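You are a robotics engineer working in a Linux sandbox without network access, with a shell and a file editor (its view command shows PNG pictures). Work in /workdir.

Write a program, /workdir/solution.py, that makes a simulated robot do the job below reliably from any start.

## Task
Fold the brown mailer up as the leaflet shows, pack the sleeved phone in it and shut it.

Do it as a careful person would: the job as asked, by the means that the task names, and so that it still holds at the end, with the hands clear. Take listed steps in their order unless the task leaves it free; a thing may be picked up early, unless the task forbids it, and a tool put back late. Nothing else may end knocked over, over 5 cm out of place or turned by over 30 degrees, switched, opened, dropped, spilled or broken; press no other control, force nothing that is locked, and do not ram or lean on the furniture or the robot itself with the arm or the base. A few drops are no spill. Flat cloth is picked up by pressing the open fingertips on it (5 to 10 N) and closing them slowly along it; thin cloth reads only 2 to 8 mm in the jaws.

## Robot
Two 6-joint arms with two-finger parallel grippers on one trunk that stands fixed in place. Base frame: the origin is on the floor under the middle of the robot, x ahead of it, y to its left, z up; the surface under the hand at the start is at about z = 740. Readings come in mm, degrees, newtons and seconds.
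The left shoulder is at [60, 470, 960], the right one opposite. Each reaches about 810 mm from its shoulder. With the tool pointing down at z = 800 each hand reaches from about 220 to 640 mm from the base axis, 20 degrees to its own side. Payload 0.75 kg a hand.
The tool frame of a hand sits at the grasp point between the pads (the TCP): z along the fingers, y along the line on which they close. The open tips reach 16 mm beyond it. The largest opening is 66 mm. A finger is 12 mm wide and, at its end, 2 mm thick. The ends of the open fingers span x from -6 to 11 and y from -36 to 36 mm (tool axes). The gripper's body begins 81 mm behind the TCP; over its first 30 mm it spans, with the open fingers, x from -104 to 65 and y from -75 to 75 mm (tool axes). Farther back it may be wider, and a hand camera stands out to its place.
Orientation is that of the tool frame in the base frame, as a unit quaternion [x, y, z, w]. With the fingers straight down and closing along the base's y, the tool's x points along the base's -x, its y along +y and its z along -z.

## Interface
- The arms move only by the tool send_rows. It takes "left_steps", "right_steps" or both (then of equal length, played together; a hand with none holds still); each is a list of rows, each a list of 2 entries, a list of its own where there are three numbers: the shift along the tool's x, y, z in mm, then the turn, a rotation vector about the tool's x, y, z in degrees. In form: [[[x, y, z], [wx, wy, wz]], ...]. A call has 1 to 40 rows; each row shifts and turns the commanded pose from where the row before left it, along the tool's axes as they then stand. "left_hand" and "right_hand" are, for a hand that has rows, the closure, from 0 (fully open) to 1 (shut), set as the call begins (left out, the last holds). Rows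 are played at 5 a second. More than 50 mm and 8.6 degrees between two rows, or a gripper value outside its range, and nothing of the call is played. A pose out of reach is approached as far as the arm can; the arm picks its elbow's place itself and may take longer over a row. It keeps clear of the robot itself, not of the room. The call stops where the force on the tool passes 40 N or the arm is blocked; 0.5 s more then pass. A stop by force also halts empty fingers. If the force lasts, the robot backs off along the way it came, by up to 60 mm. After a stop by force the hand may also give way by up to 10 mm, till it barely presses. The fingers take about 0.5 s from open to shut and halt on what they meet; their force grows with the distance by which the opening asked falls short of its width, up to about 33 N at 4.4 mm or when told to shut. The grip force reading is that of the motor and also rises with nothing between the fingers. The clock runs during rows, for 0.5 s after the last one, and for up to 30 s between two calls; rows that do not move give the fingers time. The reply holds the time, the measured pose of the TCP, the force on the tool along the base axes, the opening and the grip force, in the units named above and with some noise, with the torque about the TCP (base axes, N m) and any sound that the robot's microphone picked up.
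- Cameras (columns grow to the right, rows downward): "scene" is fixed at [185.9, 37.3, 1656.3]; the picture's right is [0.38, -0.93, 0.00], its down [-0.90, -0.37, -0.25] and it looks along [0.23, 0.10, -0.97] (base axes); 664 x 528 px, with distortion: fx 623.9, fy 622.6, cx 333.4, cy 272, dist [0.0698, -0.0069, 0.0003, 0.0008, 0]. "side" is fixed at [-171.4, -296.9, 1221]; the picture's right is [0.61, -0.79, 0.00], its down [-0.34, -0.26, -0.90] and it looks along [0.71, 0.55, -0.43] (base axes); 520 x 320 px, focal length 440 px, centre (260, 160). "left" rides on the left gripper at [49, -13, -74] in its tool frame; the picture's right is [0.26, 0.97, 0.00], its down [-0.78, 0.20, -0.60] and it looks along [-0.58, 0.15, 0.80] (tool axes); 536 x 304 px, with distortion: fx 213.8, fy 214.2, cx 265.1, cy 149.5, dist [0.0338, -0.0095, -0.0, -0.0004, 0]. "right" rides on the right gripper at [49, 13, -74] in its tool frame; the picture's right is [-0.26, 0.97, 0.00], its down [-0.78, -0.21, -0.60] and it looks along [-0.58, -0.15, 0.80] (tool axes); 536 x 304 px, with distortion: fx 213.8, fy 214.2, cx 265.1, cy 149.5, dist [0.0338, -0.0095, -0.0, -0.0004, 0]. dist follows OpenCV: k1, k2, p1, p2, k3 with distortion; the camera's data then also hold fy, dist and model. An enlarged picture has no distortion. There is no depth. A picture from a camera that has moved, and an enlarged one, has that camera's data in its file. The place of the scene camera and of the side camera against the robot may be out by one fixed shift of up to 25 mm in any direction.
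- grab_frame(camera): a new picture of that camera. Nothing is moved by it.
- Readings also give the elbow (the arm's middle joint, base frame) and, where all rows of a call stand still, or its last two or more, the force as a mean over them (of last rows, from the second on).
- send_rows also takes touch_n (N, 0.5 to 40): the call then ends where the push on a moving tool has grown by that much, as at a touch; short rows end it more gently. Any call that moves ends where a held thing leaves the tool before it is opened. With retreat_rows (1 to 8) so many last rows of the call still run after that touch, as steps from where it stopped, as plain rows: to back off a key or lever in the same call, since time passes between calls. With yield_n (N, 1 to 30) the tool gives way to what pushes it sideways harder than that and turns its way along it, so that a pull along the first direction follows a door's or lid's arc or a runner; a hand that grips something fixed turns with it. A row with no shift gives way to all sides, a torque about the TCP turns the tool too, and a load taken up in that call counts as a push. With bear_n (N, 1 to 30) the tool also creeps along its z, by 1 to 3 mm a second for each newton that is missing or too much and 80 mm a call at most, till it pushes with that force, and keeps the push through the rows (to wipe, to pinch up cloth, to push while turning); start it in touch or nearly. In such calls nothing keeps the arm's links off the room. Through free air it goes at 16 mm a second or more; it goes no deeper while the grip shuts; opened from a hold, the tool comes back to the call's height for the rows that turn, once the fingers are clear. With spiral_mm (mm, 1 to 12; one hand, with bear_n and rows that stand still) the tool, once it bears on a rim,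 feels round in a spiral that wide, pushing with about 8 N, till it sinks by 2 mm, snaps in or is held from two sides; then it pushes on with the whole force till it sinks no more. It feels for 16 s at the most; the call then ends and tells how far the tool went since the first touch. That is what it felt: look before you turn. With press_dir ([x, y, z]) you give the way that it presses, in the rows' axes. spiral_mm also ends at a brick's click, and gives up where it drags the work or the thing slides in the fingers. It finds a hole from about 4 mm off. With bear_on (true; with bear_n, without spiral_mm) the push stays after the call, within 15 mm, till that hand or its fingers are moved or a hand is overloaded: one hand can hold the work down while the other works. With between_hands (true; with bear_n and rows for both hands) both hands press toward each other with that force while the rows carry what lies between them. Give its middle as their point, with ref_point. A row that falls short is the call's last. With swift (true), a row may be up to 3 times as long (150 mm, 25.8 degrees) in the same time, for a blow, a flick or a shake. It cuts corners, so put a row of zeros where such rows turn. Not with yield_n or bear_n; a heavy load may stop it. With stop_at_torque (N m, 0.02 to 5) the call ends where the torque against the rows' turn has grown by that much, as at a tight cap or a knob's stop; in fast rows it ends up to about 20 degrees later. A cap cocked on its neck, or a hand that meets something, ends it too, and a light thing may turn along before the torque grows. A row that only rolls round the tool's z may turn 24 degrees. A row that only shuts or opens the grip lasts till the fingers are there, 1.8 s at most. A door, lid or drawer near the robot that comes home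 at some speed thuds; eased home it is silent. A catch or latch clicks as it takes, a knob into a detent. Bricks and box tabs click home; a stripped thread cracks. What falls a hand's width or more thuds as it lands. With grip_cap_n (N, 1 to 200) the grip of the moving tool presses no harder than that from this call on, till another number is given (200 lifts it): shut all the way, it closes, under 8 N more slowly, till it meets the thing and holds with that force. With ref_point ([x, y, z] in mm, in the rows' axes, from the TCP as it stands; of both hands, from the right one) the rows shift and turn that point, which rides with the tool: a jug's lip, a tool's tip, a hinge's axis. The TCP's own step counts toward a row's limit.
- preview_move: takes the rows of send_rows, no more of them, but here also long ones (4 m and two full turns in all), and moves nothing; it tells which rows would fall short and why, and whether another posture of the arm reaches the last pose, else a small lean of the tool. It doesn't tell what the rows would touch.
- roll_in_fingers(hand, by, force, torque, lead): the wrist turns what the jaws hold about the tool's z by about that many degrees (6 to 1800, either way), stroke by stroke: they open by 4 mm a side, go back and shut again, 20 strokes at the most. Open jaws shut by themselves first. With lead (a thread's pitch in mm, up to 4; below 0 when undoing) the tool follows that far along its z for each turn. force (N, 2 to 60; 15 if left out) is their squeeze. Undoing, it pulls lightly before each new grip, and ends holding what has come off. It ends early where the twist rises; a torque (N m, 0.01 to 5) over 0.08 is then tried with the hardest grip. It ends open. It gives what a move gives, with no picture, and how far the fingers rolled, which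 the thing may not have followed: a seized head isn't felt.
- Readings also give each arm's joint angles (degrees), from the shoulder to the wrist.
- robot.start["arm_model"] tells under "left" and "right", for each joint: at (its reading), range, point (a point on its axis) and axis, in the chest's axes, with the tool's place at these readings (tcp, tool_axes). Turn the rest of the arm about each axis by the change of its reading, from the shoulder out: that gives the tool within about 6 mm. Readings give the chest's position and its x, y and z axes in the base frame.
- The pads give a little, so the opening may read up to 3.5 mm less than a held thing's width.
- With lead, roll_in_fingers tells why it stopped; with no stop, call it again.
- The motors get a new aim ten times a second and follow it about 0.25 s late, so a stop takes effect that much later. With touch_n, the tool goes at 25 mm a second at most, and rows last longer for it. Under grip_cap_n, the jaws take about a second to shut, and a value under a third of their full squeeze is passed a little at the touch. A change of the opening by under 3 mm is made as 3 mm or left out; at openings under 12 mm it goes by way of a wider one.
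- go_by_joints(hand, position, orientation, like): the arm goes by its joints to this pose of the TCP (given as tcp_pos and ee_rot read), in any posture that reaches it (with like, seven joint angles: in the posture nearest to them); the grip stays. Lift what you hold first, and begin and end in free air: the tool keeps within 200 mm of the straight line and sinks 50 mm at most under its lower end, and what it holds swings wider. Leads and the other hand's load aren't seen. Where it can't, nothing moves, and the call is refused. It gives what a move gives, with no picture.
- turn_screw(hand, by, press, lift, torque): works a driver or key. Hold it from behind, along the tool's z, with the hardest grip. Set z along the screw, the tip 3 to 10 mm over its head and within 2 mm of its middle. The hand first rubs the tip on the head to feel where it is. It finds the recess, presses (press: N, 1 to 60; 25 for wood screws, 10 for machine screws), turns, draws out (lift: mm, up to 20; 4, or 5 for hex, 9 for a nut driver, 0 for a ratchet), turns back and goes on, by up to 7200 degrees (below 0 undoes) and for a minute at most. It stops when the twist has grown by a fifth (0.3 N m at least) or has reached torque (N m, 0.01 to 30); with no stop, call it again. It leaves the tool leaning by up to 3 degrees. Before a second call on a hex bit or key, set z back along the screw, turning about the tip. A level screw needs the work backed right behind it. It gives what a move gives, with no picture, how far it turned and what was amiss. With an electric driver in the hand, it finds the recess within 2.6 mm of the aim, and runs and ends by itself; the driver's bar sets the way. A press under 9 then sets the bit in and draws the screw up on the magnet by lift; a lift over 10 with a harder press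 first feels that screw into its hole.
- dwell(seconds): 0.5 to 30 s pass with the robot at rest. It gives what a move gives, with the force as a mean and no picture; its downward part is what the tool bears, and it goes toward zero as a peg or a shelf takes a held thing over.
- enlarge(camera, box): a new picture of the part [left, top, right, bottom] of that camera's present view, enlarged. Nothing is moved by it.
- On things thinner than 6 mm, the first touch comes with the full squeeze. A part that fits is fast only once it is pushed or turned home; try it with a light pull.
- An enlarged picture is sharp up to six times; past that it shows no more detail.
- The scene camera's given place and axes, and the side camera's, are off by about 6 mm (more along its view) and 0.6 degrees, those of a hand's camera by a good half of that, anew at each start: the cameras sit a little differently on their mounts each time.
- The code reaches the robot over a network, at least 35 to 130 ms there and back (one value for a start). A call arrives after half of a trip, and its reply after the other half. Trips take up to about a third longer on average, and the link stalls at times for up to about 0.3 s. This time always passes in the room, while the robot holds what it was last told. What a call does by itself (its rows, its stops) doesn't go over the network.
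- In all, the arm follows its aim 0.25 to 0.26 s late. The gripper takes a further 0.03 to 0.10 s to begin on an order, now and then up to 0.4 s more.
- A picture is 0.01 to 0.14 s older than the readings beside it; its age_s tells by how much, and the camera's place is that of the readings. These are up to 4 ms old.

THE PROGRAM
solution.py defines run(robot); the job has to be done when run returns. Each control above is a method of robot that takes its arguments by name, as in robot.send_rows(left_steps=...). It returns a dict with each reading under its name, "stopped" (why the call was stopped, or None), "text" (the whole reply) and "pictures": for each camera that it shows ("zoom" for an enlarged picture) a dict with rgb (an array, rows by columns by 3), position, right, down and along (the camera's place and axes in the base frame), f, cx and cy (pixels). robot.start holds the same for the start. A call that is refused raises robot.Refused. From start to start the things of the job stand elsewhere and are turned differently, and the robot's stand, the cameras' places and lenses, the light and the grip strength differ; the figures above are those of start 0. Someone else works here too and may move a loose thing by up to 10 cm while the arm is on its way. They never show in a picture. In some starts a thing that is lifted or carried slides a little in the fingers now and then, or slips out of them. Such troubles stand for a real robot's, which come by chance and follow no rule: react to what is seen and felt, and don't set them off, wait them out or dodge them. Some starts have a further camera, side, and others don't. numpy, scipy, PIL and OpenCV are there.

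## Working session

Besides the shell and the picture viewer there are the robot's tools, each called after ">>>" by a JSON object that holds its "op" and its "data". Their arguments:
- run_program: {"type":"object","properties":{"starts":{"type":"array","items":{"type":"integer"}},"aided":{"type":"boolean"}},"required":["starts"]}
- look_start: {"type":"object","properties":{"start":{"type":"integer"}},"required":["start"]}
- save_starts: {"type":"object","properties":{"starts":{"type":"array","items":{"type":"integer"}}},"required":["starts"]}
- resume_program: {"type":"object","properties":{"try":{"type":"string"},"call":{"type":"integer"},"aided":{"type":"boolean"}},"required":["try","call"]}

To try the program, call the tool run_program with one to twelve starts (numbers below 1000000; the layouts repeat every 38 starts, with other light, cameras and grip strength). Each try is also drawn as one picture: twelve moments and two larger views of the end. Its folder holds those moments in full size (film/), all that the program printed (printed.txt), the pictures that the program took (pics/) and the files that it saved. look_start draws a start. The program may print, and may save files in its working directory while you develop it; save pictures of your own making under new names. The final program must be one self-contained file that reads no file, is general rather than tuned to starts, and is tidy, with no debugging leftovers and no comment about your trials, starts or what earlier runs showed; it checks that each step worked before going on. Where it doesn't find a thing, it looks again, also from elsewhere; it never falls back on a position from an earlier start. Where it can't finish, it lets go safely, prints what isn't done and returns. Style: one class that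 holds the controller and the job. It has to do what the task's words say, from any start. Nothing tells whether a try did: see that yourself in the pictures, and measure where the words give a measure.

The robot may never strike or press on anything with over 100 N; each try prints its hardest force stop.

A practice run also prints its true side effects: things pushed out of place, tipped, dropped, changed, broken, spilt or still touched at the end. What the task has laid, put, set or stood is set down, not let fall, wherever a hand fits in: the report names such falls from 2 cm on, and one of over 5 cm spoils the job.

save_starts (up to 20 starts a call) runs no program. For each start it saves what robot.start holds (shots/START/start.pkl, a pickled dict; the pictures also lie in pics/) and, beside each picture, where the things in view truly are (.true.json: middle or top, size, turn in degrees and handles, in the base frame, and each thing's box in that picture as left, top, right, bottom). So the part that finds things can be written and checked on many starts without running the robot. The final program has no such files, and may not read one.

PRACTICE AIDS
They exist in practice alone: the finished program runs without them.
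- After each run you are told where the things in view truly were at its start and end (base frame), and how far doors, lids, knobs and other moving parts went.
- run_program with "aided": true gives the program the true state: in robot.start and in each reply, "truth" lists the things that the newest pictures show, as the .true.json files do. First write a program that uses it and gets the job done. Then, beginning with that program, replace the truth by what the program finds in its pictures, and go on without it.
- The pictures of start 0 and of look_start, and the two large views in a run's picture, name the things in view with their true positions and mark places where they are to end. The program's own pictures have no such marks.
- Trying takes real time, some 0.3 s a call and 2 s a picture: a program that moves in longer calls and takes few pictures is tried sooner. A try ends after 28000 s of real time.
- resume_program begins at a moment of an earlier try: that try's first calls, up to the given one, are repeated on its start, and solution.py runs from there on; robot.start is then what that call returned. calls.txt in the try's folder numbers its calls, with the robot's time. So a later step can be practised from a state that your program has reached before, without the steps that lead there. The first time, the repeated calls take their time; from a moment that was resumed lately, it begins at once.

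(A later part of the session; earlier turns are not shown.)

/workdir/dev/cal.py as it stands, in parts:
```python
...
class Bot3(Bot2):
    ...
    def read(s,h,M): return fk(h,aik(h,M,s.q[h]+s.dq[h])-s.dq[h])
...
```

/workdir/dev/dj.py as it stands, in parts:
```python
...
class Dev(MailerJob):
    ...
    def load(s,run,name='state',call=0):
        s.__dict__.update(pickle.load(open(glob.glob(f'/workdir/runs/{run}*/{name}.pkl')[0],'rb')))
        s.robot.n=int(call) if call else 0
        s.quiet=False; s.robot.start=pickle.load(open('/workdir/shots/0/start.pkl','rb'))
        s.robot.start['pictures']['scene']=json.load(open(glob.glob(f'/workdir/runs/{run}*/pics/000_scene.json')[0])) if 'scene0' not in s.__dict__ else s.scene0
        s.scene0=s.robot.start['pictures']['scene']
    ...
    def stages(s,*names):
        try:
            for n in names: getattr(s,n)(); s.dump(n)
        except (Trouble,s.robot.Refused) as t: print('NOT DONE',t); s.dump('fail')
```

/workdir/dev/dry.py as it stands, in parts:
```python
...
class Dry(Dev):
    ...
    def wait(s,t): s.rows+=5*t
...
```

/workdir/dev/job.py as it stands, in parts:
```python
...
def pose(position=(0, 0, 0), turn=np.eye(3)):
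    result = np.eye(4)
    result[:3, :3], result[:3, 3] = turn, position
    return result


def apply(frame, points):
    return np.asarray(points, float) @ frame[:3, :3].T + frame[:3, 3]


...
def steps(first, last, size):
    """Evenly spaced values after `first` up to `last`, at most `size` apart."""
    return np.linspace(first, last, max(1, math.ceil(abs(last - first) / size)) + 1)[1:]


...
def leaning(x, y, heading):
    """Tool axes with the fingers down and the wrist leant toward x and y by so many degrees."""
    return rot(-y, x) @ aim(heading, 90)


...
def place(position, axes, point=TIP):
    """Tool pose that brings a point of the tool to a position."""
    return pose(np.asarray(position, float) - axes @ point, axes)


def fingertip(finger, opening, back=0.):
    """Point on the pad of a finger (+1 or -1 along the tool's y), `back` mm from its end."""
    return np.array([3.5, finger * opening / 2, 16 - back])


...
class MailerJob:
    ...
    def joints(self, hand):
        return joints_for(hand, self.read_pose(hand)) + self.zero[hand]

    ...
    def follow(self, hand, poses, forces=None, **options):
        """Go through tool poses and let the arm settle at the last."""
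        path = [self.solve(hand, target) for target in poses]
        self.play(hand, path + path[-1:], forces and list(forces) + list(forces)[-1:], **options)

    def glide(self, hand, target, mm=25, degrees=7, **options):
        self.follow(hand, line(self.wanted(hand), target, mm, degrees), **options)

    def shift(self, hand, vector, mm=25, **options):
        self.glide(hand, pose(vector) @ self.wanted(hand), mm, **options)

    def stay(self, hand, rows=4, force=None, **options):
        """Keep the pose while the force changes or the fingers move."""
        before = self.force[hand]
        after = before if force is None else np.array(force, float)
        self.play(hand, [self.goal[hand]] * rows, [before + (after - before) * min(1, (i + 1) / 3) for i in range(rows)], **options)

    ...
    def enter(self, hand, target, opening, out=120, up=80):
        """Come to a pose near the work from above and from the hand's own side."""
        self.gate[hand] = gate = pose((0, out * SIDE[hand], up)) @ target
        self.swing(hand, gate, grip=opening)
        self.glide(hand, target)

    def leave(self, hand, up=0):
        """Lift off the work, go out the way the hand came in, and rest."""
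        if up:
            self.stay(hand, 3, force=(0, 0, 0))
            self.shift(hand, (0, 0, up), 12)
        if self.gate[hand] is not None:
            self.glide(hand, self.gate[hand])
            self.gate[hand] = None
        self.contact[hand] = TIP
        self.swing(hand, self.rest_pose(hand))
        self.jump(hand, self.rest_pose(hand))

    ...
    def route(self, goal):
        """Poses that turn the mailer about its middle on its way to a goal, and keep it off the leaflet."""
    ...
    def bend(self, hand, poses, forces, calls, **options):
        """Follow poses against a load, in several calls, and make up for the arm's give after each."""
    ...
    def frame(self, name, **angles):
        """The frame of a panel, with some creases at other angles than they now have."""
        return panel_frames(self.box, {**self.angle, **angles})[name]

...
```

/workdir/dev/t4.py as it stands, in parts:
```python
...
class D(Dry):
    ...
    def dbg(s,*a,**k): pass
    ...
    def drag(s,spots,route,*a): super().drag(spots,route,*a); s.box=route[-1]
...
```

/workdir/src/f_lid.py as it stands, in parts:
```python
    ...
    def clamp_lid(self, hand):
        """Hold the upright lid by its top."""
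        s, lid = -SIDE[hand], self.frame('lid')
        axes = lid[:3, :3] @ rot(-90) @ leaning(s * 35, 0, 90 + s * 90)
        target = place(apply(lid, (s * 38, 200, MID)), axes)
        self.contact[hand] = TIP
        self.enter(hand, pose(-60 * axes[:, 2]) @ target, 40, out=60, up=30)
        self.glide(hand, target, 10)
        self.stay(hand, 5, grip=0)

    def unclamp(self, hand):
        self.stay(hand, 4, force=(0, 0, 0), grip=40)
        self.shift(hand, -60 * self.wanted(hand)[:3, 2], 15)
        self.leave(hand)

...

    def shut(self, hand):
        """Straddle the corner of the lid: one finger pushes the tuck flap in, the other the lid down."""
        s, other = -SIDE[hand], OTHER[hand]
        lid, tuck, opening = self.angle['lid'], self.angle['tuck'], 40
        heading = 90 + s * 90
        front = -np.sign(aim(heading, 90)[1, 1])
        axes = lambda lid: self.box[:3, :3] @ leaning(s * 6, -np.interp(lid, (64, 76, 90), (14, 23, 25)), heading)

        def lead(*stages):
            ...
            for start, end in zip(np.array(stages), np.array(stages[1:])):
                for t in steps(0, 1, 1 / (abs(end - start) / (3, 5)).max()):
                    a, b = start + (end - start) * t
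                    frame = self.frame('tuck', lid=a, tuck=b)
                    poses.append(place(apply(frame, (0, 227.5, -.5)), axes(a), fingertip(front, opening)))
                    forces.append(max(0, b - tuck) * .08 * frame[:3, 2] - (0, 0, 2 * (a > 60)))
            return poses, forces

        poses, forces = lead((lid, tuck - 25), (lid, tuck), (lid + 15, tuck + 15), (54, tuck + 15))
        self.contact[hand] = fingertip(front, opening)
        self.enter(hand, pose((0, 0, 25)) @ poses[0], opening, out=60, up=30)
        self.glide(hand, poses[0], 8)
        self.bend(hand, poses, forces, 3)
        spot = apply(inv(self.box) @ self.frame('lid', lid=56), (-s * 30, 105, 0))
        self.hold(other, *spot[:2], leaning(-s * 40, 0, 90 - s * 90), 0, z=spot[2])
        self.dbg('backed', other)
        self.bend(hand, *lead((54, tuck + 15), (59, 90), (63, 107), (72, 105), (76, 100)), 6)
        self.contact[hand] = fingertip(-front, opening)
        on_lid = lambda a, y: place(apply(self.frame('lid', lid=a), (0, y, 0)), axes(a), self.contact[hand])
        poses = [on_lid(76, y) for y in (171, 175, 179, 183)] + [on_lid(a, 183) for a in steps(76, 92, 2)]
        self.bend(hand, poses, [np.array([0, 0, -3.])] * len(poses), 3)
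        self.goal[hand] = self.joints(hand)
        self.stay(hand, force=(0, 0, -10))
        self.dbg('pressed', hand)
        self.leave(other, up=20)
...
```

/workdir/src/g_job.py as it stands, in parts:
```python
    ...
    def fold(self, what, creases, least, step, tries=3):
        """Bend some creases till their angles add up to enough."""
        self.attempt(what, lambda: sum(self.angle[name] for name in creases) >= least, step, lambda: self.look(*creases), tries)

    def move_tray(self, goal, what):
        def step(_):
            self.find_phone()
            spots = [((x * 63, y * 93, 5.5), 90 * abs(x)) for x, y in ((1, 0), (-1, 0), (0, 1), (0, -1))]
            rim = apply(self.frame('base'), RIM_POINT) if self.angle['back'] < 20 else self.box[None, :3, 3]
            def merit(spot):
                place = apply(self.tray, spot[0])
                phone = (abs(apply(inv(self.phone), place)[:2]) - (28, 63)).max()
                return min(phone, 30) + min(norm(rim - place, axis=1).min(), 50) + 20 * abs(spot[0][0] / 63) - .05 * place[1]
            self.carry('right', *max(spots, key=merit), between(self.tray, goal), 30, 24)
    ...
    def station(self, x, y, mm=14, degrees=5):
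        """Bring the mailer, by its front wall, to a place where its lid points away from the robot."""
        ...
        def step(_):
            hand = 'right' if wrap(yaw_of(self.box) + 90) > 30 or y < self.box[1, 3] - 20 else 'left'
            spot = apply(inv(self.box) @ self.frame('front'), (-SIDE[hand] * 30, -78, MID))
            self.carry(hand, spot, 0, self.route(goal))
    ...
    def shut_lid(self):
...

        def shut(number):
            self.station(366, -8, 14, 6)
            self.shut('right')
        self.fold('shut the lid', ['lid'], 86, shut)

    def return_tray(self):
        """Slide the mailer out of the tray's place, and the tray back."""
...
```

View /workdir/runs/080_start41/sheet.png

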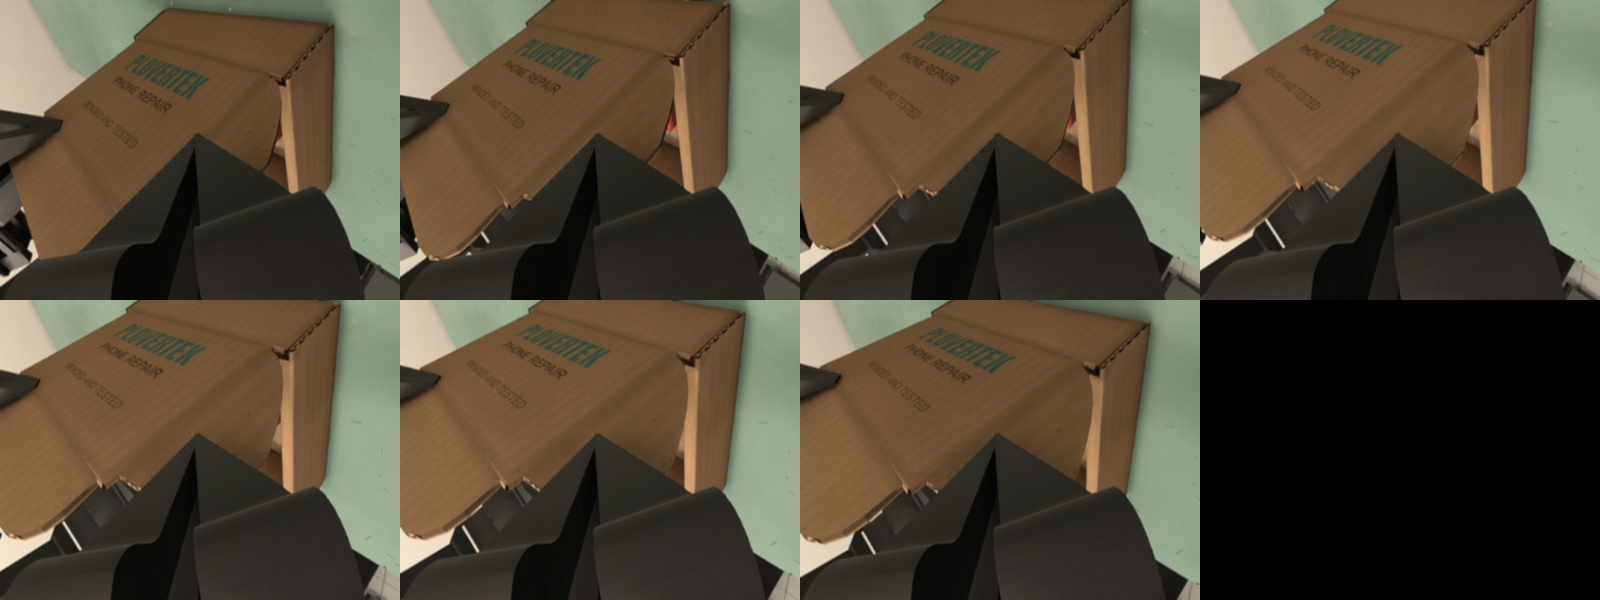

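```bash
cd /workdir; python3 - <<'E'
import re
p='src/f_lid.py'; t=open(p).read()
t=t.replace('''        """Hold the upright lid by its top."""''','''        """Hold the upright lid by its top and bear down on it, so that the mailer cannot turn."""''')
t=t.replace("place(apply(lid, (s * 38, 200, MID)), axes)","place(apply(lid, (-s * 8, 200, MID)), axes)")
t=t.replace('''        self.stay(hand, 5, grip=0)

    def unclamp''','''        self.stay(hand, 5, grip=0)
        self.goal[hand] = self.joints(hand)
        self.stay(hand, force=(0, 0, -14))

    def unclamp''')
t=t.replace('''        self.stay(hand, 4, force=(0, 0, 0), grip=40)
        self.shift(hand, -60''','''        self.stay(hand, 3, force=(0, 0, 0))
        self.stay(hand, 4, grip=40)
        self.shift(hand, -60''')
t=t.replace('''    def shut(self, hand):''','''    def lower_lid(self, hand):
        """Bring the lid most of the way down, with its corner between the fingertips."""
        s, first, tuck, opening = -SIDE[hand], self.angle['lid'], self.angle['tuck'] + 8, 26
        heading = 90 + s * 90
        self.contact[hand] = point = fingertip(-np.sign(aim(heading, 90)[1, 1]), opening)

        def at(lid):
            lean = np.interp(lid, (30, 78), (8, -15))
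            spot = (0, 203.5 + opening * sin(min(90 - lid - lean, tuck)) / sin(tuck), 0)
            return place(apply(self.frame('tuck', lid=lid, tuck=tuck), spot), self.box[:3, :3] @ leaning(s * 10, lean, heading), point)

        self.enter(hand, pose((0, 0, 30)) @ at(first), opening, out=60, up=20)
        self.glide(hand, pose((0, 0, 5)) @ at(first), 6)
        angles = steps(first, 78, 3)
        self.bend(hand, [at(a) for a in angles], [np.array([0, 0, -3.])] * len(angles), 5)
        self.wait(10)
        self.dbg('held', hand)
        angles = steps(78, 40, 4)
        self.follow(hand, [at(a) for a in angles], [np.zeros(3)] * len(angles))
        self.shift(hand, (0, 0, 25))
        self.leave(hand)

    def shut(self, hand):''')
t=t.replace("lead((lid, tuck - 25), (lid, tuck), (lid + 15, tuck + 15), (54, tuck + 15))","lead((min(lid, 50), tuck - 25), (min(lid, 50), tuck), (54, tuck + 8))")
t=t.replace("lead((54, tuck + 15), (59, 90)","lead((54, tuck + 8), (59, 90)")
t=t.replace("self.bend(hand, poses, forces, 3)\n        spot","self.bend(hand, poses, forces, 2)\n        spot")
open(p,'w').write(t)
p='src/g_job.py'; t=open(p).read()
t=t.replace('''
        def shut(number):
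            self.station(366, -8, 14, 6)
            self.shut('right')
        self.fold('shut the lid', ['lid'], 86, shut)
''','''
        def lower(number):
            self.station(366, -8, 14, 6)
            self.lower_lid('right')

        def shut(number):
            self.station(366, -8, 30, 12)
            self.shut('right')

        self.fold('lower the lid', ['lid'], 36, lower)
        self.fold('shut the lid', ['lid'], 86, shut)
''')
t=t.replace('''        def step(_):
            hand = 'right' if wrap''','''        def step(_):
            if self.angle['lid'] > 25:
                return self.drag({hand: (-SIDE[hand] * 93, -20, 48) for hand in HANDS}, self.route(goal))
            hand = 'right' if wrap''')
open(p,'w').write(t)
E
cat dev/dry.py; cat dev/t4.py
```

```text
"""offline dry run: reach and clearances"""
from dj import *
from scipy.spatial import cKDTree
def _loft(secs,step):
    P=[]
    for (s0,*a),(s1,*b) in zip(secs,secs[1:]):
        for t in np.linspace(0,1,max(2,int((s1-s0)/step)+1)):
            x0,x1,y0,y1=np.array(a)*(1-t)+np.array(b)*t; z=16-(s0+(s1-s0)*t)
            xs=np.linspace(x0,x1,max(2,int((x1-x0)/step)+1)); ys=np.linspace(y0,y1,max(2,int((y1-y0)/step)+1))
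            P+=[(x,y,z) for i,x in enumerate(xs) for j,y in enumerate(ys) if t in(0,1) or i in(0,len(xs)-1) or j in(0,len(ys)-1)]
    return np.array(P)
FING=_loft([(0,-2.5,9.5,0,2),(52,-20,17,3.2,25),(80,-30,22,5,31),(97,-30,25,5,31)],4)
def _body(g):
    return np.vstack([_loft(s,9) for s in ([(97,-35,25,-75,75),(125,-35,25,-75,75)],[(125,-30,30,-30,30),(216,-30,30,-30,30)],[(105,-104,-60,-23,23),(160,-104,-60,-23,23)],
      [(130,-60,-30,-15,15),(170,-60,-30,-15,15)],[(90,42,65,-13*g-12,-13*g+12),(115,25,65,-13*g-12,-13*g+12)])])
BODY={h:_body(SIDE[h]) for h in HANDS}
def fingers(w): return np.vstack([FING+[0,w/2,0],(FING+[0,w/2,0])*[1,-1,1]])
def poly_dist(P,o):
    a=np.array(o,float); b=np.roll(a,-1,0); e=b-a; keep=(e*e).sum(1)>1e-9; a=a[keep]; e=e[keep]; b=b[keep]
    d=P[:,None,:2]-a; t=np.clip((d*e).sum(2)/(e*e).sum(1),0,1); r=np.linalg.norm(d-t[...,None]*e,axis=2).min(1)
    y=P[:,None,1]; ins=(((a[:,1]>y)!=(b[:,1]>y))&(d[...,0]<e[:,0]*d[...,1]/np.where(e[:,1]==0,1e-9,e[:,1]))).sum(1)%2==1
    return np.hypot(np.where(ins,0,r),np.maximum(0,abs(P[:,2]-1.4)-1.4))
def panels_dist(P,F,skip=(),far=30):
    best=(far,'')
    for n,(_,_,_,o) in PANELS.items():
        if n in skip: continue
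        L=apply(inv(F[n]),P); o=np.array(o); m=(abs(L[:,2])<best[0]+3)&(L[:,:2]>o.min(0)-best[0]).all(1)&(L[:,:2]<o.max(0)+best[0]).all(1)
        if m.any():
            d=poly_dist(L[m],o).min()
            if d<best[0]: best=(d,n)
    return best
def cloud(h,M,w):
    f=fingers(w); b=apply(M,BODY[h])
    try:
        q=joints_for(h,M); F=links(h,q); arm=np.linspace(F[2][:3,3],F[4][:3,3],16); b=np.vstack([b,arm-[0,0,25],arm+[0,25,0],arm-[0,25,0]])
    except Trouble: q=None
    return apply(M,f[f[:,2]<10]),b,q
def report(h,M,w,box,ang,skip=()):
    F=panel_frames(box,ang); f,b,q=cloud(h,M,w); A=np.vstack([f,b])
    flat=tuple(n for n in PANELS if F[n][2,2]>.999 and abs(F[n][2,3]-TABLE)<2)
    slab=np.hypot(np.maximum(0,A[:,0]-170),np.maximum(0,np.maximum(A[:,2]-833,785-A[:,2]))).min()
    return dict(f=panels_dist(f,F,tuple(skip)+flat),b=panels_dist(b,F),tab=b[:,2].min()-740,slab=slab,q=q,xmax=A[:,0].max())
def apart(Ml,wl,Mr,wr):
    a=np.vstack(cloud('left',Ml,wl)[:2]); b=np.vstack(cloud('right',Mr,wr)[:2]); return cKDTree(a).query(b,distance_upper_bound=99)[0].min().clip(0,99)
def show(r): return f"fing {r['f'][0]:.0f} {SH(r['f'][1])} body {r['b'][0]:.0f} {SH(r['b'][1])} tab {r['tab']:.0f} slab {r['slab']:.0f} xmax {r['xmax']:.0f} q {None if r['q'] is None else np.round(r['q']).astype(int).tolist()}"
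class Dry(Dev):
    skip=(); quiet=True; every=2
    def __init__(s,box,angle={}):
        s._g={h:joints_for(h,s.rest_pose(h)) for h in HANDS}; s.goal={}
        class R: Refused=KeyError; start={h+'_opening':66 for h in HANDS}
        super().__init__(R); s.box=box; s.angle.update(angle); s.worst={}; s.rows=0
    def read_pose(s,h): return tool_pose(h,s.goal.get(h,s._g[h]))
    def commands(s,h,path,forces=None):
        o=OTHER[h]
        for q in list(path)[::-s.every]:
            M=tool_pose(h,q); r=report(h,M,s.opening[h],s.box,s.angle,s.skip)
            for k,v in (('fing',r['f']),('body',r['b']),('tab',(r['tab'],'')),('slab',(r['slab'],'')),('-x',(-r['xmax'],'')),('lee',(leeway(q),f'j{1+np.argmin(np.minimum(q-JOINT_RANGE[:,0],JOINT_RANGE[:,1]-q))}')),
                ('hands',(apart(*((M,s.opening[h],s.wanted(o),s.opening[o]) if h=='left' else (s.wanted(o),s.opening[o],M,s.opening[h]))),''))):
                if k not in s.worst or v[0]<s.worst[k][0]: s.worst[k]=(v[0],h[0]+':'+SH(v[1]))
        s.rows+=len(path); return super().commands(h,path,forces)
    def send(s,c,**k):
        for h in HANDS: s.reply[h+'_opening']=s.opening[h]+(10 if k.get('grip_cap_n',200)<200 else 0); s.reply[h+'_gripper_force']=8
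    def jump(s,h,M): s.goal[h]=s.solve(h,M)
    def wait(s,t): s.rows+=5*t
    def dbg(s,tag,*a,**k): s.mark(tag)
    def mark(s,tag=''):
        if s.worst: print(f'{tag:10}',' | '.join(f'{k} {v:.0f} {n}' for k,(v,n) in s.worst.items()),f'| t {s.rows/5:.0f}')
        s.worst={}
"""dry run of the whole job after prepare, with random outcomes"""
from dry import *
import sys,collections
class D(Dry):
    every=4
    def __init__(s,rng,far):
        s.rng=rng; U=rng.uniform
        super().__init__(on_table(np.clip(far-205,315,345)+U(-9,9),18+U(-9,9),U(-4,4))); s.far=far
        s.tray_place=on_table(U(300,450),U(-250,0),U(0,180)); s.tray=s.phone=on_table(U(360,400),U(-350,-300),yaw_of(s.tray_place))
    def dbg(s,*a,**k): pass
    def note(s,*a): pass
    def find_tray(s): pass
    def find_phone(s): pass
    def withdraw(s): raise SystemError
    def attempt(s,what,done,step,look,tries=3):
        if done(): return
        s.what=what; U=s.rng.uniform
        try: step(0)
        except Trouble as t:
            import traceback; FAIL[what+': '+str(t)+' @'+'/'.join(f.name for f in traceback.extract_tb(t.__traceback__)[1:4])].append((round(s.far),*s.box[:2,3].round(),round(yaw_of(s.box))))
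            for h in HANDS: s.gate[h]=None; s.jump(h,s.rest_pose(h)); s.opening[h]=66
        A=s.angle; h='left' if 'left' in what else 'right'
        if what=='lift the front wall': A['front']=U(8,18)
        if what=='lift the tuck flap': A['tuck']=U(8,18)
        if what=='raise the front wall': A['front']=U(78,92); A['left front ear']=A['right front ear']=U(-24,0)
        if what=='lift the back wall': A['back']=U(36,54); A['lid']=U(0,3)
        if what=='raise the back wall': A['back']=U(68,88); A['lid']=U(0,10)
        if what.endswith(' ear'): A[what[9:]]=U(74,90)
        if 'side flap' in what: A[h+' inner']=U(9,20)
        if what.endswith('side wall'): A[h+' outer']=U(45,58); A[h+' top']=U(25,42); A[h+' inner']=U(22,38)
        if 'wall over' in what: A[h+' outer']=A[h+' top']=A[h+' inner']=90; A['front']=U(84,90); A['back']=U(82,90)
        if 'wing' in what: A[h+' wing']=U(80,95)
        if what=='bend the tuck flap': A['tuck']=U(44,60)
        if what=='shut the lid': A['lid']=90; A['tuck']=90
        if what=='pack the phone': s.phone=s.box
        if what not in('move the mailer',): s.box=s.box@pose((U(-3,3),U(-3,3),0),rot(z=U(-1.5,1.5)))
        W=WORST[what]
        for k,v in s.worst.items():
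            if k not in W or v[0]<W[k][0]: W[k]=v
        s.worst={}; TIME[what]=s.rows/5; s.rows=0
    def carry(s,h,spot,az,route,*a):
        super().carry(h,spot,az,route,*a); U=s.rng.uniform
        if a: s.tray=route[-1]
        else: s.box=route[-1]@pose((U(-8,8),U(-8,8),0),rot(z=U(-4,4)))
    def drag(s,spots,route,*a): super().drag(spots,route,*a); s.box=route[-1]
FAIL=collections.defaultdict(list); WORST=collections.defaultdict(dict); TIME={}
if len(sys.argv)>2: D.commands=MailerJob.commands
for i in range(int(sys.argv[1])):
    rng=np.random.default_rng(i); j=D(rng,[512,724,560,620][i%4])
    for st in (j.raise_walls,j.fold_ears,j.fold_sides,j.pack_phone,j.shut_lid,j.return_tray): st()
for w,W in WORST.items(): print(f'{w:32}',' | '.join(f'{k} {v:.0f} {n}' for k,(v,n) in W.items() if k not in('fing',)),f't {TIME[w]:.0f}')
for k,v in FAIL.items(): print(len(v),k,np.array(v[:4]).astype(int).tolist())
```

```bash
cd /workdir/dev; python3 - <<'E'
t=open('t4.py').read()
t=t.replace("A['back']=U(68,88)","A['back']=U(83,90)").replace("A['front']=U(78,92)","A['front']=U(83,92)")
t=t.replace("A[h+' outer']=U(45,58); A[h+' top']=U(25,42); A[h+' inner']=U(22,38)","A[h+' outer']=U(36,46); A[h+' top']=U(45,55); A[h+' inner']=U(14,24)")
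t=t.replace("        if what=='shut the lid'","        if what=='lower the lid': A['lid']=U(40,52)\n        if what=='shut the lid'")
open('t4.py','w').write(t)
E
time python3 t4.py 4
cd ..; cat > solution.py <<'E'
import sys; sys.path.insert(0,'/workdir/dev')
from dj import *
def run(robot):
    j=Dev(robot); j.load('078','pack_phone',852); j.quiet=2; j.tags=('held','backed','pressed','shut','bend')
    o=j.bend_tuck
    def bt(h,l): o(h,l); j.angle['tuck']=58
    j.bend_tuck=bt
    j.stages('shut_lid','return_tray')
E
```

```text
lift the front wall              body 30 r: | tab 55 r: | slab 36 r: | -x -411 r: | lee 2 r:j2 | hands 99 r: t 37
lift the tuck flap               body 30 l: | tab 54 l: | slab 94 l: | -x -462 l: | lee 20 l:j5 | hands 99 l: t 37
raise the front wall             body 22 l:lid | tab 25 l: | slab 42 r: | -x -434 r: | lee 7 r:j5 | hands 15 r: t 44
lift the back wall               body 14 r:front | tab 36 l: | slab 62 r: | -x -474 l: | lee 7 r:j5 | hands 12 l: t 45
move the mailer                  body 0 r:lid | tab 115 l: | slab 32 r: | -x -485 r: | lee 14 r:j6 | hands 99 r: t 16
raise the back wall              body 13 l:lid | tab 22 r: | slab 53 r: | -x -637 l: | lee 16 l:j2 | hands 95 l: t 59
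fold the right back ear          body 8 r:Rwing | tab 25 l: | slab 93 r: | -x -516 r: | lee 11 r:j5 | hands 99 l: t 43
fold the right front ear         body 4 r:Rwing | tab 25 l: | slab 42 r: | -x -459 l: | lee 24 r:j3 | hands 99 l: t 39
fold the left back ear           body 8 l:Lwing | tab 25 r: | slab 92 l: | -x -527 l: | lee 14 l:j5 | hands 99 r: t 43
fold the left front ear          body 4 l:Lwing | tab 25 r: | slab 48 l: | -x -444 r: | lee 22 r:j5 | hands 99 r: t 39
lift the right side flap         body 0 r:Rwing | tab 51 r: | slab 49 r: | -x -415 r: | lee 14 r:j2 | hands 99 r: t 38
raise the right side wall        body 0 l:lid | tab 33 r: | slab 31 r: | -x -413 l: | lee 1 r:j6 | hands 46 r: t 62
roll the right side wall over    body 0 l:lid | tab 60 l: | slab 41 r: | -x -417 l: | lee 8 r:j5 | hands 9 r: t 39
lift the left side flap          body 0 l:Lwing | tab 51 l: | slab 52 l: | -x -412 l: | lee 20 l:j2 | hands 99 l: t 37
raise the left side wall         body 0 l:Lwing | tab 33 l: | slab 30 l: | -x -410 r: | lee 6 l:j6 | hands 46 l: t 63
roll the left side wall over     body 0 r:lid | tab 60 r: | slab 41 l: | -x -412 r: | lee 7 l:j5 | hands 9 l: t 40
pack the phone                   body 0 r:tuck | tab 98 r: | slab 79 r: | -x -503 r: | lee 20 r:j2 | hands 99 r: t 27
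bend the left wing               body 16 r:tuck | tab 106 l: | slab 94 l: | -x -545 l: | lee 5 l:j6 | hands 62 l: t 45
bend the right wing              body 16 l:tuck | tab 106 r: | slab 117 r: | -x -550 r: | lee 5 r:j6 | hands 62 r: t 45
bend the tuck flap               body 27 r:tuck | tab 114 r: | slab 132 r: | -x -521 r: | lee 24 r:j3 | hands 99 r: t 26
lower the lid                    body 10 r:tuck | tab 135 r: | slab 63 r: | -x -523 r: | lee 12 r:j2 | hands 99 r: t 29
shut the lid                     body 1 l:lid | tab 82 l: | slab 27 r: | -x -515 l: | lee 22 l:j5 | hands 4 r: t 42
slide the mailer aside           body 30 l: | tab 128 l: | slab 127 l: | -x -476 l: | lee 21 l:j2 | hands 99 l: t 17
slide the tray back              body 30 r: | tab 95 r: | slab 88 r: | -x -523 r: | lee 8 r:j6 | hands 99 r: t 14
real	0m33.978s
user	0m33.921s
sys	0m0.092s
```

>>> {"op": "resume_program", "data": {"try": "078_start41", "call": 852, "aided": true}}

```text
start 41: the program crashed; ended at 2151 s after 298 calls; force stops 0; side effects: rb tray was pushed out of place; picture: runs/081_start41/film.png
truly, at the start (base frame, mm): brown mailer middle [461.0, 198.0, 741.0], turned -8.0 degrees; sleeved phone middle [462.0, -77.0, 756.0], turned 25.0 degrees; brown mailer inside top [462.0, 202.0, 743.0], turned -8.0 degrees; blue parts tray middle [462.0, -77.0, 745.0], turned 25.0 degrees; brown mailer left front ear middle [339.0, 140.0, 741.0], turned to -0.0 degrees (shut 90.0, open 0.0); brown mailer left back ear middle [359.0, 289.0, 741.0], turned to 0.0 degrees (shut 90.0, open 0.0); brown mailer front wall middle [450.0, 123.0, 741.0], turned to 0.0 degrees (shut 90.0, open 0.0); brown mailer left lid wing middle [385.0, 364.0, 741.0], turned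 to 0.0 degrees (shut 90.0, open 0.0); brown mailer left inner wall middle [295.0, 222.0, 741.0], turned to 0.0 degrees (shut 90.0, open 0.0); brown mailer left wall top middle [321.0, 218.0, 741.0], turned to 0.0 degrees (shut 90.0, open 0.0); brown mailer left outer wall middle [346.0, 215.0, 741.0], turned to 0.0 degrees (shut 90.0, open 0.0); brown mailer back wall middle [472.0, 274.0, 741.0], turned to -0.0 degrees (shut 90.0, open 0.0); brown mailer lid middle [482.0, 348.0, 741.0], turned to -0.0 degrees (shut 90.0, open 0.0); brown mailer right front ear middle [563.0, 108.0, 741.0], turned to -0.0 degrees (shut 90.0, open 0.0); brown mailer tuck flap middle [492.0, 419.0, 741.0], turned to -0.0 degrees (shut 90.0, open 0.0); brown mailer right lid wing middle [579.0, 337.0, 741.0], turned to 0.0 degrees (shut 90.0, open 0.0)
truly, at the end (base frame, mm): brown mailer middle [387.0, 5.0, 741.0], turned -86.0 degrees; sleeved phone middle [400.0, 0.0, 755.0], turned -178.0 degrees; brown mailer inside top [391.0, 5.0, 743.0], turned -86.0 degrees; blue parts tray middle [404.0, -337.0, 745.0], turned 24.0 degrees; brown mailer left wall top middle [381.0, 95.0, 787.0], turned to 85.0 degrees (shut 90.0, open 0.0); brown mailer left outer wall middle [381.0, 98.0, 764.0], turned to 89.4 degrees (shut 90.0, open 0.0); brown mailer right wall top middle [393.0, -85.0, 786.0], turned to 90.9 degrees (shut 90.0, open 0.0); brown mailer left inner wall middle [382.0, 91.0, 765.0], turned to 94.1 degrees (shut 90.0, open 0.0); brown mailer left lid wing middle [381.0, 86.0, 768.0], turned to 92.2 degrees (shut 90.0, open 0.0); brown mailer right outer wall middle [393.0, -89.0, 764.0], turned to 89.4 degrees (shut 90.0, open 0.0); brown mailer right inner wall middle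 [393.0, -81.0, 764.0], turned to 88.2 degrees (shut 90.0, open 0.0); brown mailer right lid wing middle [392.0, -76.0, 768.0], turned to 95.4 degrees (shut 90.0, open 0.0); brown mailer front wall middle [333.0, 1.0, 764.0], turned to 89.5 degrees (shut 90.0, open 0.0); brown mailer tuck flap middle [336.0, 1.0, 763.0], turned to 87.9 degrees (shut 90.0, open 0.0); brown mailer lid middle [388.0, 5.0, 784.0], turned to 91.5 degrees (shut 90.0, open 0.0); brown mailer back wall middle [441.0, 8.0, 764.0], turned to 91.0 degrees (shut 90.0, open 0.0)
truly, parts that move: brown mailer left front ear turns from 90 (shut) to 0 (open) degrees: -0 at the start, -0 to 89.5 on the way, 89.5 at the end; brown mailer left back ear turns from 90 (shut) to 0 (open) degrees: 0 at the start, 0 to 91.1 on the way, 89.5 at the end; brown mailer front wall turns from 90 (shut) to 0 (open) degrees: 0 at the start, 0 to 91.8 on the way, 89.5 at the end; brown mailer left lid wing turns from 90 (shut) to 0 (open) degrees: 0 at the start, 0 to 163.9 on the way, 92.2 at the end; brown mailer left inner wall turns from 90 (shut) to 0 (open) degrees: 0 at the start, 0 to 94.2 on the way, 94.1 at the end; brown mailer left wall top turns from 90 (shut) to 0 (open) degrees: 0 at the start, 0 to 85 on the way, 85 at the end; brown mailer left outer wall turns from 90 (shut) to 0 (open) degrees: 0 at the start, 0 to 90.6 on the way, 89.4 at the end; brown mailer back wall turns from 90 (shut) to 0 (open) degrees: -0 at the start, -0 to 91.8 on the way, 91 at the end
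pt [  0.2 -53.1  75.4] err [ 0.3 -5.3 -2.8] w 40.9 g 2.5 F [  8.7 -11.2   2.5] oF [ 4.8  6.4 13.9] {'tuck': 100.4, 'lid': 66.8} [386.0, 4.0, 741.0] -87.0 0
bend pt [ -0.9 -51.6  68.3] err [-0.6 -8.2 -5.7] w 41.2 g 3.7 F [ 10.6 -13.1   3.9] oF [ 3.1  8.3 12.2] {'tuck': 110.0, 'lid': 72.0, 'back': 90.5} [386.0, 5.0, 742.0] -87.0 1
bend pt [ -1.7 -49.4  65.4] err [-1.9 -8.6 -3.6] w 41.2 g 4.2 F [-5.8 -4.2  0.8] oF [ 3.7  7.6 13. ] {'tuck': 115.6, 'lid': 75.4} [386.0, 5.0, 744.0] -87.0 2
bend pt [ -1.5 -50.6  54.5] err [-2.9 -9.1 -3.1] w 41.2 g 3.6 F [-7.9 -4.  -0.7] oF [ 3.1  8.5 14.3] {'lid': 81.4} [387.0, 5.0, 743.0] -87.0 2
bend pt [ -0.6 -51.7  47.3] err [-3.  -8.6 -2.5] w 40.9 g 3.1 F [-6.8 -3.6 -0.5] oF [ 2.6  5.4 14.5] {'tuck': 111.9, 'lid': 85.0} [387.0, 5.0, 743.0] -86.0 1
bend pt [  3.2 -30.2  60.5] err [ 3.2 -2.4 -6.5] w 39.9 g 0.2 F [-6.8  3.8 -3.1] oF [ 0.1  3.9 16.5] {'tuck': 94.1} [387.0, 5.0, 741.0] -86.0 0
bend pt [ -0.2 -30.9  54.5] err [ 2.  -2.5 -5.8] w 39.9 g 0.0 F [-1.6  0.2  3.9] oF [ 0.   3.8 15.5] {'front': 90.3} [387.0, 5.0, 741.0] -86.0 0
bend pt [ -0.4 -31.2  44.7] err [ 1.7 -2.9 -4.7] w 39.9 g 0.3 F [-0.4  0.8  4.8] oF [-0.1  4.4 16.4] {'tuck': 87.9, 'lid': 91.5} [387.0, 5.0, 741.0] -86.0 0
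pressed pt [ -0.4 -31.2  44. ] err [ 0.2 -0.6 -1. ] w 41.2 g 3.7 F [-6.1  2.  16.8] oF [ 0.4  4.2 15.5] {} [387.0, 5.0, 741.0] -86.0 0
shut pt [ -0.1 -31.6  44.1] err [ 0.6 -0.9 -0.9] w 40.9 g 3.2 F [-0.1  0.1 13.7] oF [-0.2 -0.8  0.6] {} [387.0, 5.0, 741.0] -86.0 0
LOOK [383.6   7.5] -85.7 {'front': 89.5, 'lid': 91.5, 'tuck': 87.9}
Traceback (most recent call last):
  File "solution.py", line 8, in run
    j.stages('shut_lid','return_tray')
    ~~~~~~~~^^^^^^^^^^^^^^^^^^^^^^^^^^
  File "/workdir/dev/dj.py", line 91, in stages
    for n in names: getattr(s,n)(); s.dump(n)
                                    ~~~~~~^^^
  File "/workdir/dev/dj.py", line 74, in dump
    pickle.dump({a:v for a,v in s.__dict__.items() if a not in('robot','reply','P')}|{'ncall':s.robot.n+1},open(name+'.pkl','wb')); s.robot.dwell(seconds=.5); print('DUMP',name,s.robot.n)
    ~~~~~~~~~~~^^^^^^^^^^^^^^^^^^^^^^^^^^^^^^^^^^^^^^^^^^^^^^^^^^^^^^^^^^^^^^^^^^^^^^^^^^^^^^^^^^^^^^^^^^^^^^^^^^^^^^^^^^^^^^^^^^^
AttributeError: Can't get local object 'run.<locals>.bt'
```

```bash
cd /workdir; head -75 runs/081*/printed.txt | cut -c1-260
```

```text
STEP bend the left wing 0
bend pt [-108.8   48.   114.1] err [ 0.1 -2.8 -1.5] w 0.0 g 23.0 F [ 0.2  8.5 -3.9] oF [ 1.7 -1.2 16.5] {'tuck': 6.1, 'Lwing': 35.2, 'lid': -3.6} [353.0, 0.0, 742.0] -90.0 0
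bend pt [-90.7  33.  116.7] err [ 1.6 -1.8 -0.5] w 0.0 g 23.2 F [ 1.   6.1 -0.5] oF [ 0.5 -0.2 16.9] {'Lwing': 78.9} [353.0, 0.0, 742.0] -90.0 0
bend pt [-75.1  34.3 117. ] err [0.1 0.6 0.1] w 0.0 g 22.9 F [-0.1  4.6 -3.1] oF [-0.4  1.2 15.6] {'Lwing': 118.6} [353.0, 0.0, 742.0] -90.0 0
bend pt [-60.6  44.7 115.5] err [-0.6  2.9 -0.5] w 0.0 g 22.5 F [-5.5 -5.6  1.2] oF [-0.2  0.9 16.2] {'Lwing': 163.9} [353.0, 0.0, 742.0] -90.0 0
held pt [-60.5  42.1 116.9] err [-1.3  2.5  0.7] w 0.0 g 22.4 F [ 1.7  1.7 -3.4] oF [ 0.2  2.  15.1] {'Lwing': 157.0} [353.0, 0.0, 742.0] -91.0 0
LOOK [349.9   2.8] -89.7 {'front': 89.5, 'back': 89.03443415859716, 'lid': -1.2, 'tuck': 12.9, 'Lwing': 92.4}
STEP bend the right wing 0
bend pt [109.5  47.9 114.5] err [ 0.6 -2.2 -1.1] w 0.0 g 24.4 F [-0.9  8.6 -2.9] oF [-1.1 -0.9 16.2] {'tuck': 4.8, 'Rwing': 32.4, 'Lwing': 92.4} [351.0, 0.0, 742.0] -90.0 0
bend pt [ 89.8  30.6 116.9] err [-1.9 -3.  -0.1] w 0.0 g 24.4 F [-1.1  5.6  0.2] oF [-0.4  0.3 16.2] {'Rwing': 83.7} [350.0, 0.0, 742.0] -90.0 0
bend pt [ 74.3  33.6 116.4] err [-1.  -0.  -0.3] w 0.0 g 24.6 F [-1.   3.1 -3.3] oF [ 0.9  0.4 16.7] {'Rwing': 125.8} [350.0, 0.0, 742.0] -90.0 0
bend pt [ 60.6  44.  116.4] err [0.1 2.3 0.1] w 0.0 g 24.0 F [ 4.  -5.2  2. ] oF [ 0.8  1.  15.5] {'Rwing': 168.3} [350.0, 0.0, 742.0] -90.0 0
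held pt [ 61.3  42.6 116.5] err [1.4 3.1 0.5] w 0.0 g 24.9 F [-1.7  1.3 -2.4] oF [ 0.7  1.9 16.5] {'Rwing': 162.9} [350.0, 0.0, 742.0] -90.0 0
LOOK [346.9   2.7] -89.7 {'tuck': 11.6, 'Rwing': 95.9}
STEP bend the tuck flap 0
bend pt [ 48.   10.7 199.8] err [ 0.8 -1.6 -1.8] w 0.0 g 24.4 F [-3.9  5.5  0.6] oF [-0.  -1.8  0.1] {'tuck': 19.2, 'lid': 9.5, 'Rwing': 95.9, 'back': 91.3} [350.0, 0.0, 741.0] -90.0 0
bend pt [ 47.4   8.2 196.9] err [0.7 0.7 1.6] w 0.0 g 24.7 F [ 2.4 -0.1 10.2] oF [-0.5 -0.6  0.7] {'tuck': 30.9, 'lid': 7.7} [350.0, 1.0, 741.0] -90.0 0
bend pt [ 46.4   4.  184.7] err [-0.2 -2.3  0.3] w 0.0 g 24.4 F [ 5.1 -5.3  6.9] oF [-0.1 -1.   1.4] {'tuck': 59.0, 'lid': 5.2} [351.0, 2.0, 742.0] -90.0 0
bend pt [ 46.3   9.7 174.5] err [-0.8 -2.5 -0.7] w 0.0 g 24.3 F [ 2.3 -4.3  6.9] oF [-1.  -0.7  0.5] {'tuck': 80.0, 'lid': 3.1} [351.0, 2.0, 743.0] -90.0 2
bend pt [ 46.7  17.8 164.7] err [-1.1 -2.4 -0.1] w 0.0 g 24.8 F [ 1.1 -5.1  8.1] oF [-0.8 -0.2 -0.1] {'tuck': 102.9, 'back': 90.1} [351.0, 1.0, 746.0] -90.0 5
held pt [ 47.6  18.6 163. ] err [-0.6 -1.6 -1.6] w 0.0 g 24.6 F [-0.9  0.1  6.5] oF [-0.4 -1.4  0. ] {'tuck': 107.7, 'lid': 1.9} [352.0, 0.0, 745.0] -90.0 3
LOOK [348.6   2.6] -89.4 {'lid': 1.6, 'tuck': 63.1}
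STEP lower the lid 0
STEP move the mailer 0
LOOK [365.   -7.8] -89.7 {'tuck': 59.8}
bend pt [  0.4  -4.5 153.7] err [0.4 0.8 6.1] w 26.0 g 0.1 F [-8.4  7.1  6. ] oF [-0.  -2.1  0.2] {'tuck': 74.6, 'lid': 12.3, 'back': 91.7} [368.0, -11.0, 741.0] -90.0 0
bend pt [ -3.4 -30.2 135.6] err [-3.2 -4.3  9.8] w 25.4 g 0.1 F [-7.1  2.4  6.5] oF [ 0.7 -0.9  1.1] {'lid': 33.7} [378.0, -7.0, 741.0] -92.0 0
bend pt [  1.5 -41.7 100.8] err [-0.7 -2.7  0.5] w 25.8 g 0.0 F [-8.2  3.9  2.5] oF [-0.2 -0.6  0.5] {'tuck': 71.2, 'lid': 56.7} [396.0, -12.0, 741.0] -91.0 0
bend pt [  2.3 -52.   79.6] err [ 1.3 -2.5 -1.5] w 25.8 g 0.1 F [-5.8  3.2  0.4] oF [ 0.4 -1.1  1.3] {'lid': 64.3} [397.0, -12.0, 741.0] -91.0 0
bend pt [  1.4 -57.6  54.6] err [ 2.  -3.7 -4. ] w 25.8 g 0.1 F [ 0.8 -1.   2.8] oF [ 1.3 -1.6  0.4] {'lid': 74.2} [398.0, -12.0, 741.0] -91.0 0
held pt [  2.1 -58.8  52.9] err [ 2.7 -4.9 -5.7] w 26.0 g 0.1 F [ 1.5 -1.4  3.2] oF [-0.8 -0.1  0.7] {} [398.0, -12.0, 741.0] -91.0 0
LOOK [396.8  -8.5] -90.6 {'back': 91.27637961223516, 'lid': 44.2, 'tuck': 65.7}
STEP shut the lid 0
STEP move the mailer 0
LOOK [390.6  10.7] -87.5 {'lid': 46.5}
STEP move the mailer 1
LOOK [389.6   8.3] -87.0 {'back': 89.91460000675512, 'lid': 47.6}
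bend pt [  0.4 -48.  109.6] err [ 0.4 -1.6 -1.8] w 39.9 g 0.1 F [-0.9  0.4  2.5] oF [ 0.4 -0.9  0.3] {'tuck': 65.3, 'lid': 47.6} [393.0, 6.0, 741.0] -88.0 0
bend pt [ -0.6 -51.4  95.5] err [-0.4 -1.8 -0.8] w 40.1 g 0.4 F [-1.7  1.3  3.2] oF [ 0.2 -1.9  0.2] {'tuck': 67.0, 'lid': 54.7} [396.0, 6.0, 741.0] -88.0 0
backed pt [-32.5  53.3  49.1] err [-2.6  2.3 -3.4] w 0.0 g 25.8 F [ 4.8  7.  14.6] oF [ 0.7 -0.3  0.5] {'tuck': 65.6, 'lid': 64.8} [396.0, 6.0, 741.0] -87.0 0
bend pt [  1.9 -49.4  81.5] err [ 1.8  0.6 -2.6] w 40.1 g 0.2 F [-1.2  0.5  3. ] oF [ 5.1  6.5 14.4] {'lid': 66.8} [396.0, 6.0, 741.0] -87.0 0
bend pt [ -0.4 -49.3  78. ] err [ 1.  -0.1 -1.9] w 40.3 g 1.2 F [ 6.4 -6.4  2.2] oF [ 4.5  7.3 14.1] {'lid': 69.3} [396.0, 6.0, 741.0] -87.0 0
bend pt [ -1.4 -50.   71.8] err [-0.5 -3.2 -3. ] w 40.9 g 4.0 F [ 5.1 -9.3  4. ] oF [ 5.   5.9 14.6] {'tuck': 69.6, 'lid': 72.8} [396.0, 6.0, 741.0] -87.0 0
bend pt [ -1.4 -50.4  64.8] err [-1.3 -5.7 -3.5] w 40.9 g 3.6 F [-7.8 -1.8 -0.1] oF [ 6.   6.6 12.8] {'tuck': 72.3, 'lid': 76.9} [397.0, 7.0, 741.0] -87.0 0
bend pt [ -1.4 -51.6  56.2] err [-2.3 -7.3 -1.9] w 40.9 g 3.1 F [-7.  -2.9  0.8] oF [ 3.8  7.7 12.1] {'lid': 81.4} [397.0, 7.0, 741.0] -87.0 0
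bend pt [ -1.4 -52.   52.1] err [-3.3 -7.2  2. ] w 40.9 g 3.6 F [-3.4 -5.   4.4] oF [ 4.1  7.1 13.5] {'tuck': 68.4, 'lid': 83.6, 'front': 91.6} [397.0, 7.0, 741.0] -87.0 0
bend pt [  3.5 -29.2  61.9] err [ 3.6 -2.2 -6.2] w 39.9 g 0.1 F [-7.9  4.3 -2. ] oF [ 1.7  5.1 15.5] {'tuck': 64.8} [397.0, 7.0, 741.0] -87.0 0
bend pt [  0.6 -29.7  54.9] err [ 3.2 -1.9 -6. ] w 39.9 g 0.4 F [-0.5  0.9  3.4] oF [ 3.3  4.9 15.2] {} [397.0, 7.0, 741.0] -87.0 0
bend pt [ -0.7 -29.2  52.4] err [ 2.  -1.1  1.8] w 40.1 g 0.9 F [ 4.7 -4.5 11.9] oF [ 3.2  6.5 13.7] {'tuck': 54.1, 'lid': 85.1} [397.0, 7.0, 741.0] -87.0 0
pressed pt [ -0.6 -29.6  51.8] err [ 0.2 -0.9 -0.9] w 41.2 g 3.8 F [ 0.2  1.1 14.3] oF [ 3.6  5.1 14.5] {'tuck': 52.5} [397.0, 7.0, 741.0] -87.0 0
shut pt [ -0.4 -29.9  51.6] err [ 0.4 -1.2 -1.1] w 41.2 g 3.7 F [-0.5  0.3 14.9] oF [-1.  -1.8  0.9] {} [397.0, 7.0, 741.0] -87.0 0
LOOK [393.8   9.8] -86.1 {'back': 91.2, 'lid': 52.2, 'tuck': 59.8}
STEP shut the lid 1
STEP move the mailer 0
LOOK [386.6   6.7] -88.2 {'lid': 51.1}
bend pt [  0.3 -52.6 106.6] err [ 0.2 -1.8 -1.7] w 39.9 g 0.0 F [-1.5  0.2  2.6] oF [-0.7 -1.8  0.7] {'tuck': 59.7, 'lid': 51.1} [390.0, 4.0, 741.0] -89.0 0
bend pt [ -0.1 -53.7  95.6] err [-0.  -2.  -1.4] w 40.1 g 0.3 F [-1.   0.9  3.8] oF [-0.5 -1.3 -0.2] {'tuck': 64.4, 'lid': 55.5} [391.0, 4.0, 741.0] -89.0 0
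backed pt [-33.1  49.7  45.7] err [-3.5 -0.8 -6.5] w 0.0 g 25.9 F [ 3.3  7.  12.2] oF [ 1.6 -2.   1.5] {'tuck': 66.1, 'lid': 59.4} [386.0, 4.0, 741.0] -87.0 0
bend pt [  0.6 -55.3  83.7] err [ 0.5 -3.1 -1.9] w 40.5 g 1.5 F [-0.4 -3.6  4.3] oF [ 3.2  5.8 12.8] {'tuck': 78.6, 'lid': 62.9} [386.0, 4.0, 741.0] -87.0 0
bend pt [  0.2 -53.1  75.4] err [ 0.3 -5.3 -2.8] w 40.9 g 2.5 F [  8.7 -11.2   2.5] oF [ 4.8  6.4 13.9] {'tuck': 100.4, 'lid': 66.8} [386.0, 4.0, 741.0] -87.0 0
bend pt [ -0.9 -51.6  68.3] err [-0.6 -8.2 -5.7] w 41.2 g 3.7 F [ 10.6 -13.1   3.9] oF [ 3.1  8.3 12.2] {'tuck': 110.0, 'lid': 72.0, 'back': 90.5} [386.0, 5.0, 742.0] -87.0 1
bend pt [ -1.7 -49.4  65.4] err [-1.9 -8.6 -3.6] w 41.2 g 4.2 F [-5.8 -4.2  0.8] oF [ 3.7  7.6 13. ] {'tuck': 115.6, 'lid': 75.4} [386.0, 5.0, 744.0] -87.0 2
bend pt [ -1.5 -50.6  54.5] err [-2.9 -9.1 -3.1] w 41.2 g 3.6 F [-7.9 -4.  -0.7] oF [ 3.1  8.5 14.3] {'lid': 81.4} [387.0, 5.0, 743.0] -87.0 2
bend pt [ -0.6 -51.7  47.3] err [-3.  -8.6 -2.5] w 40.9 g 3.1 F [-6.8 -3.6 -0.5] oF [ 2.6  5.4 14.5] {'tuck': 111.9, 'lid': 85.0} [387.0, 5.0, 743.0] -86.0 1
bend pt [  3.2 -30.2  60.5] err [ 3.2 -2.4 -6.5] w 39.9 g 0.2 F [-6.8  3.8 -3.1] oF [ 0.1  3.9 16.5] {'tuck': 94.1} [387.0, 5.0, 741.0] -86.0 0
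bend pt [ -0.2 -30.9  54.5] err [ 2.  -2.5 -5.8] w 39.9 g 0.0 F [-1.6  0.2  3.9] oF [ 0.   3.8 15.5] {'front': 90.3} [387.0, 5.0, 741.0] -86.0 0
bend pt [ -0.4 -31.2  44.7] err [ 1.7 -2.9 -4.7] w 39.9 g 0.3 F [-0.4  0.8  4.8] oF [-0.1  4.4 16.4] {'tuck': 87.9, 'lid': 91.5} [387.0, 5.0, 741.0] -86.0 0
pressed pt [ -0.4 -31.2  44. ] err [ 0.2 -0.6 -1. ] w 41.2 g 3.7 F [-6.1  2.  16.8] oF [ 0.4  4.2 15.5] {} [387.0, 5.0, 741.0] -86.0 0
shut pt [ -0.1 -31.6  44.1] err [ 0.6 -0.9 -0.9] w 40.9 g 3.2 F [-0.1  0.1 13.7] oF [-0.2 -0.8  0.6] {} [387.0, 5.0, 741.0] -86.0 0
LOOK [383.6   7.5] -85.7 {'front': 89.5, 'lid': 91.5, 'tuck': 87.9}
Traceback (most recent call last):
```

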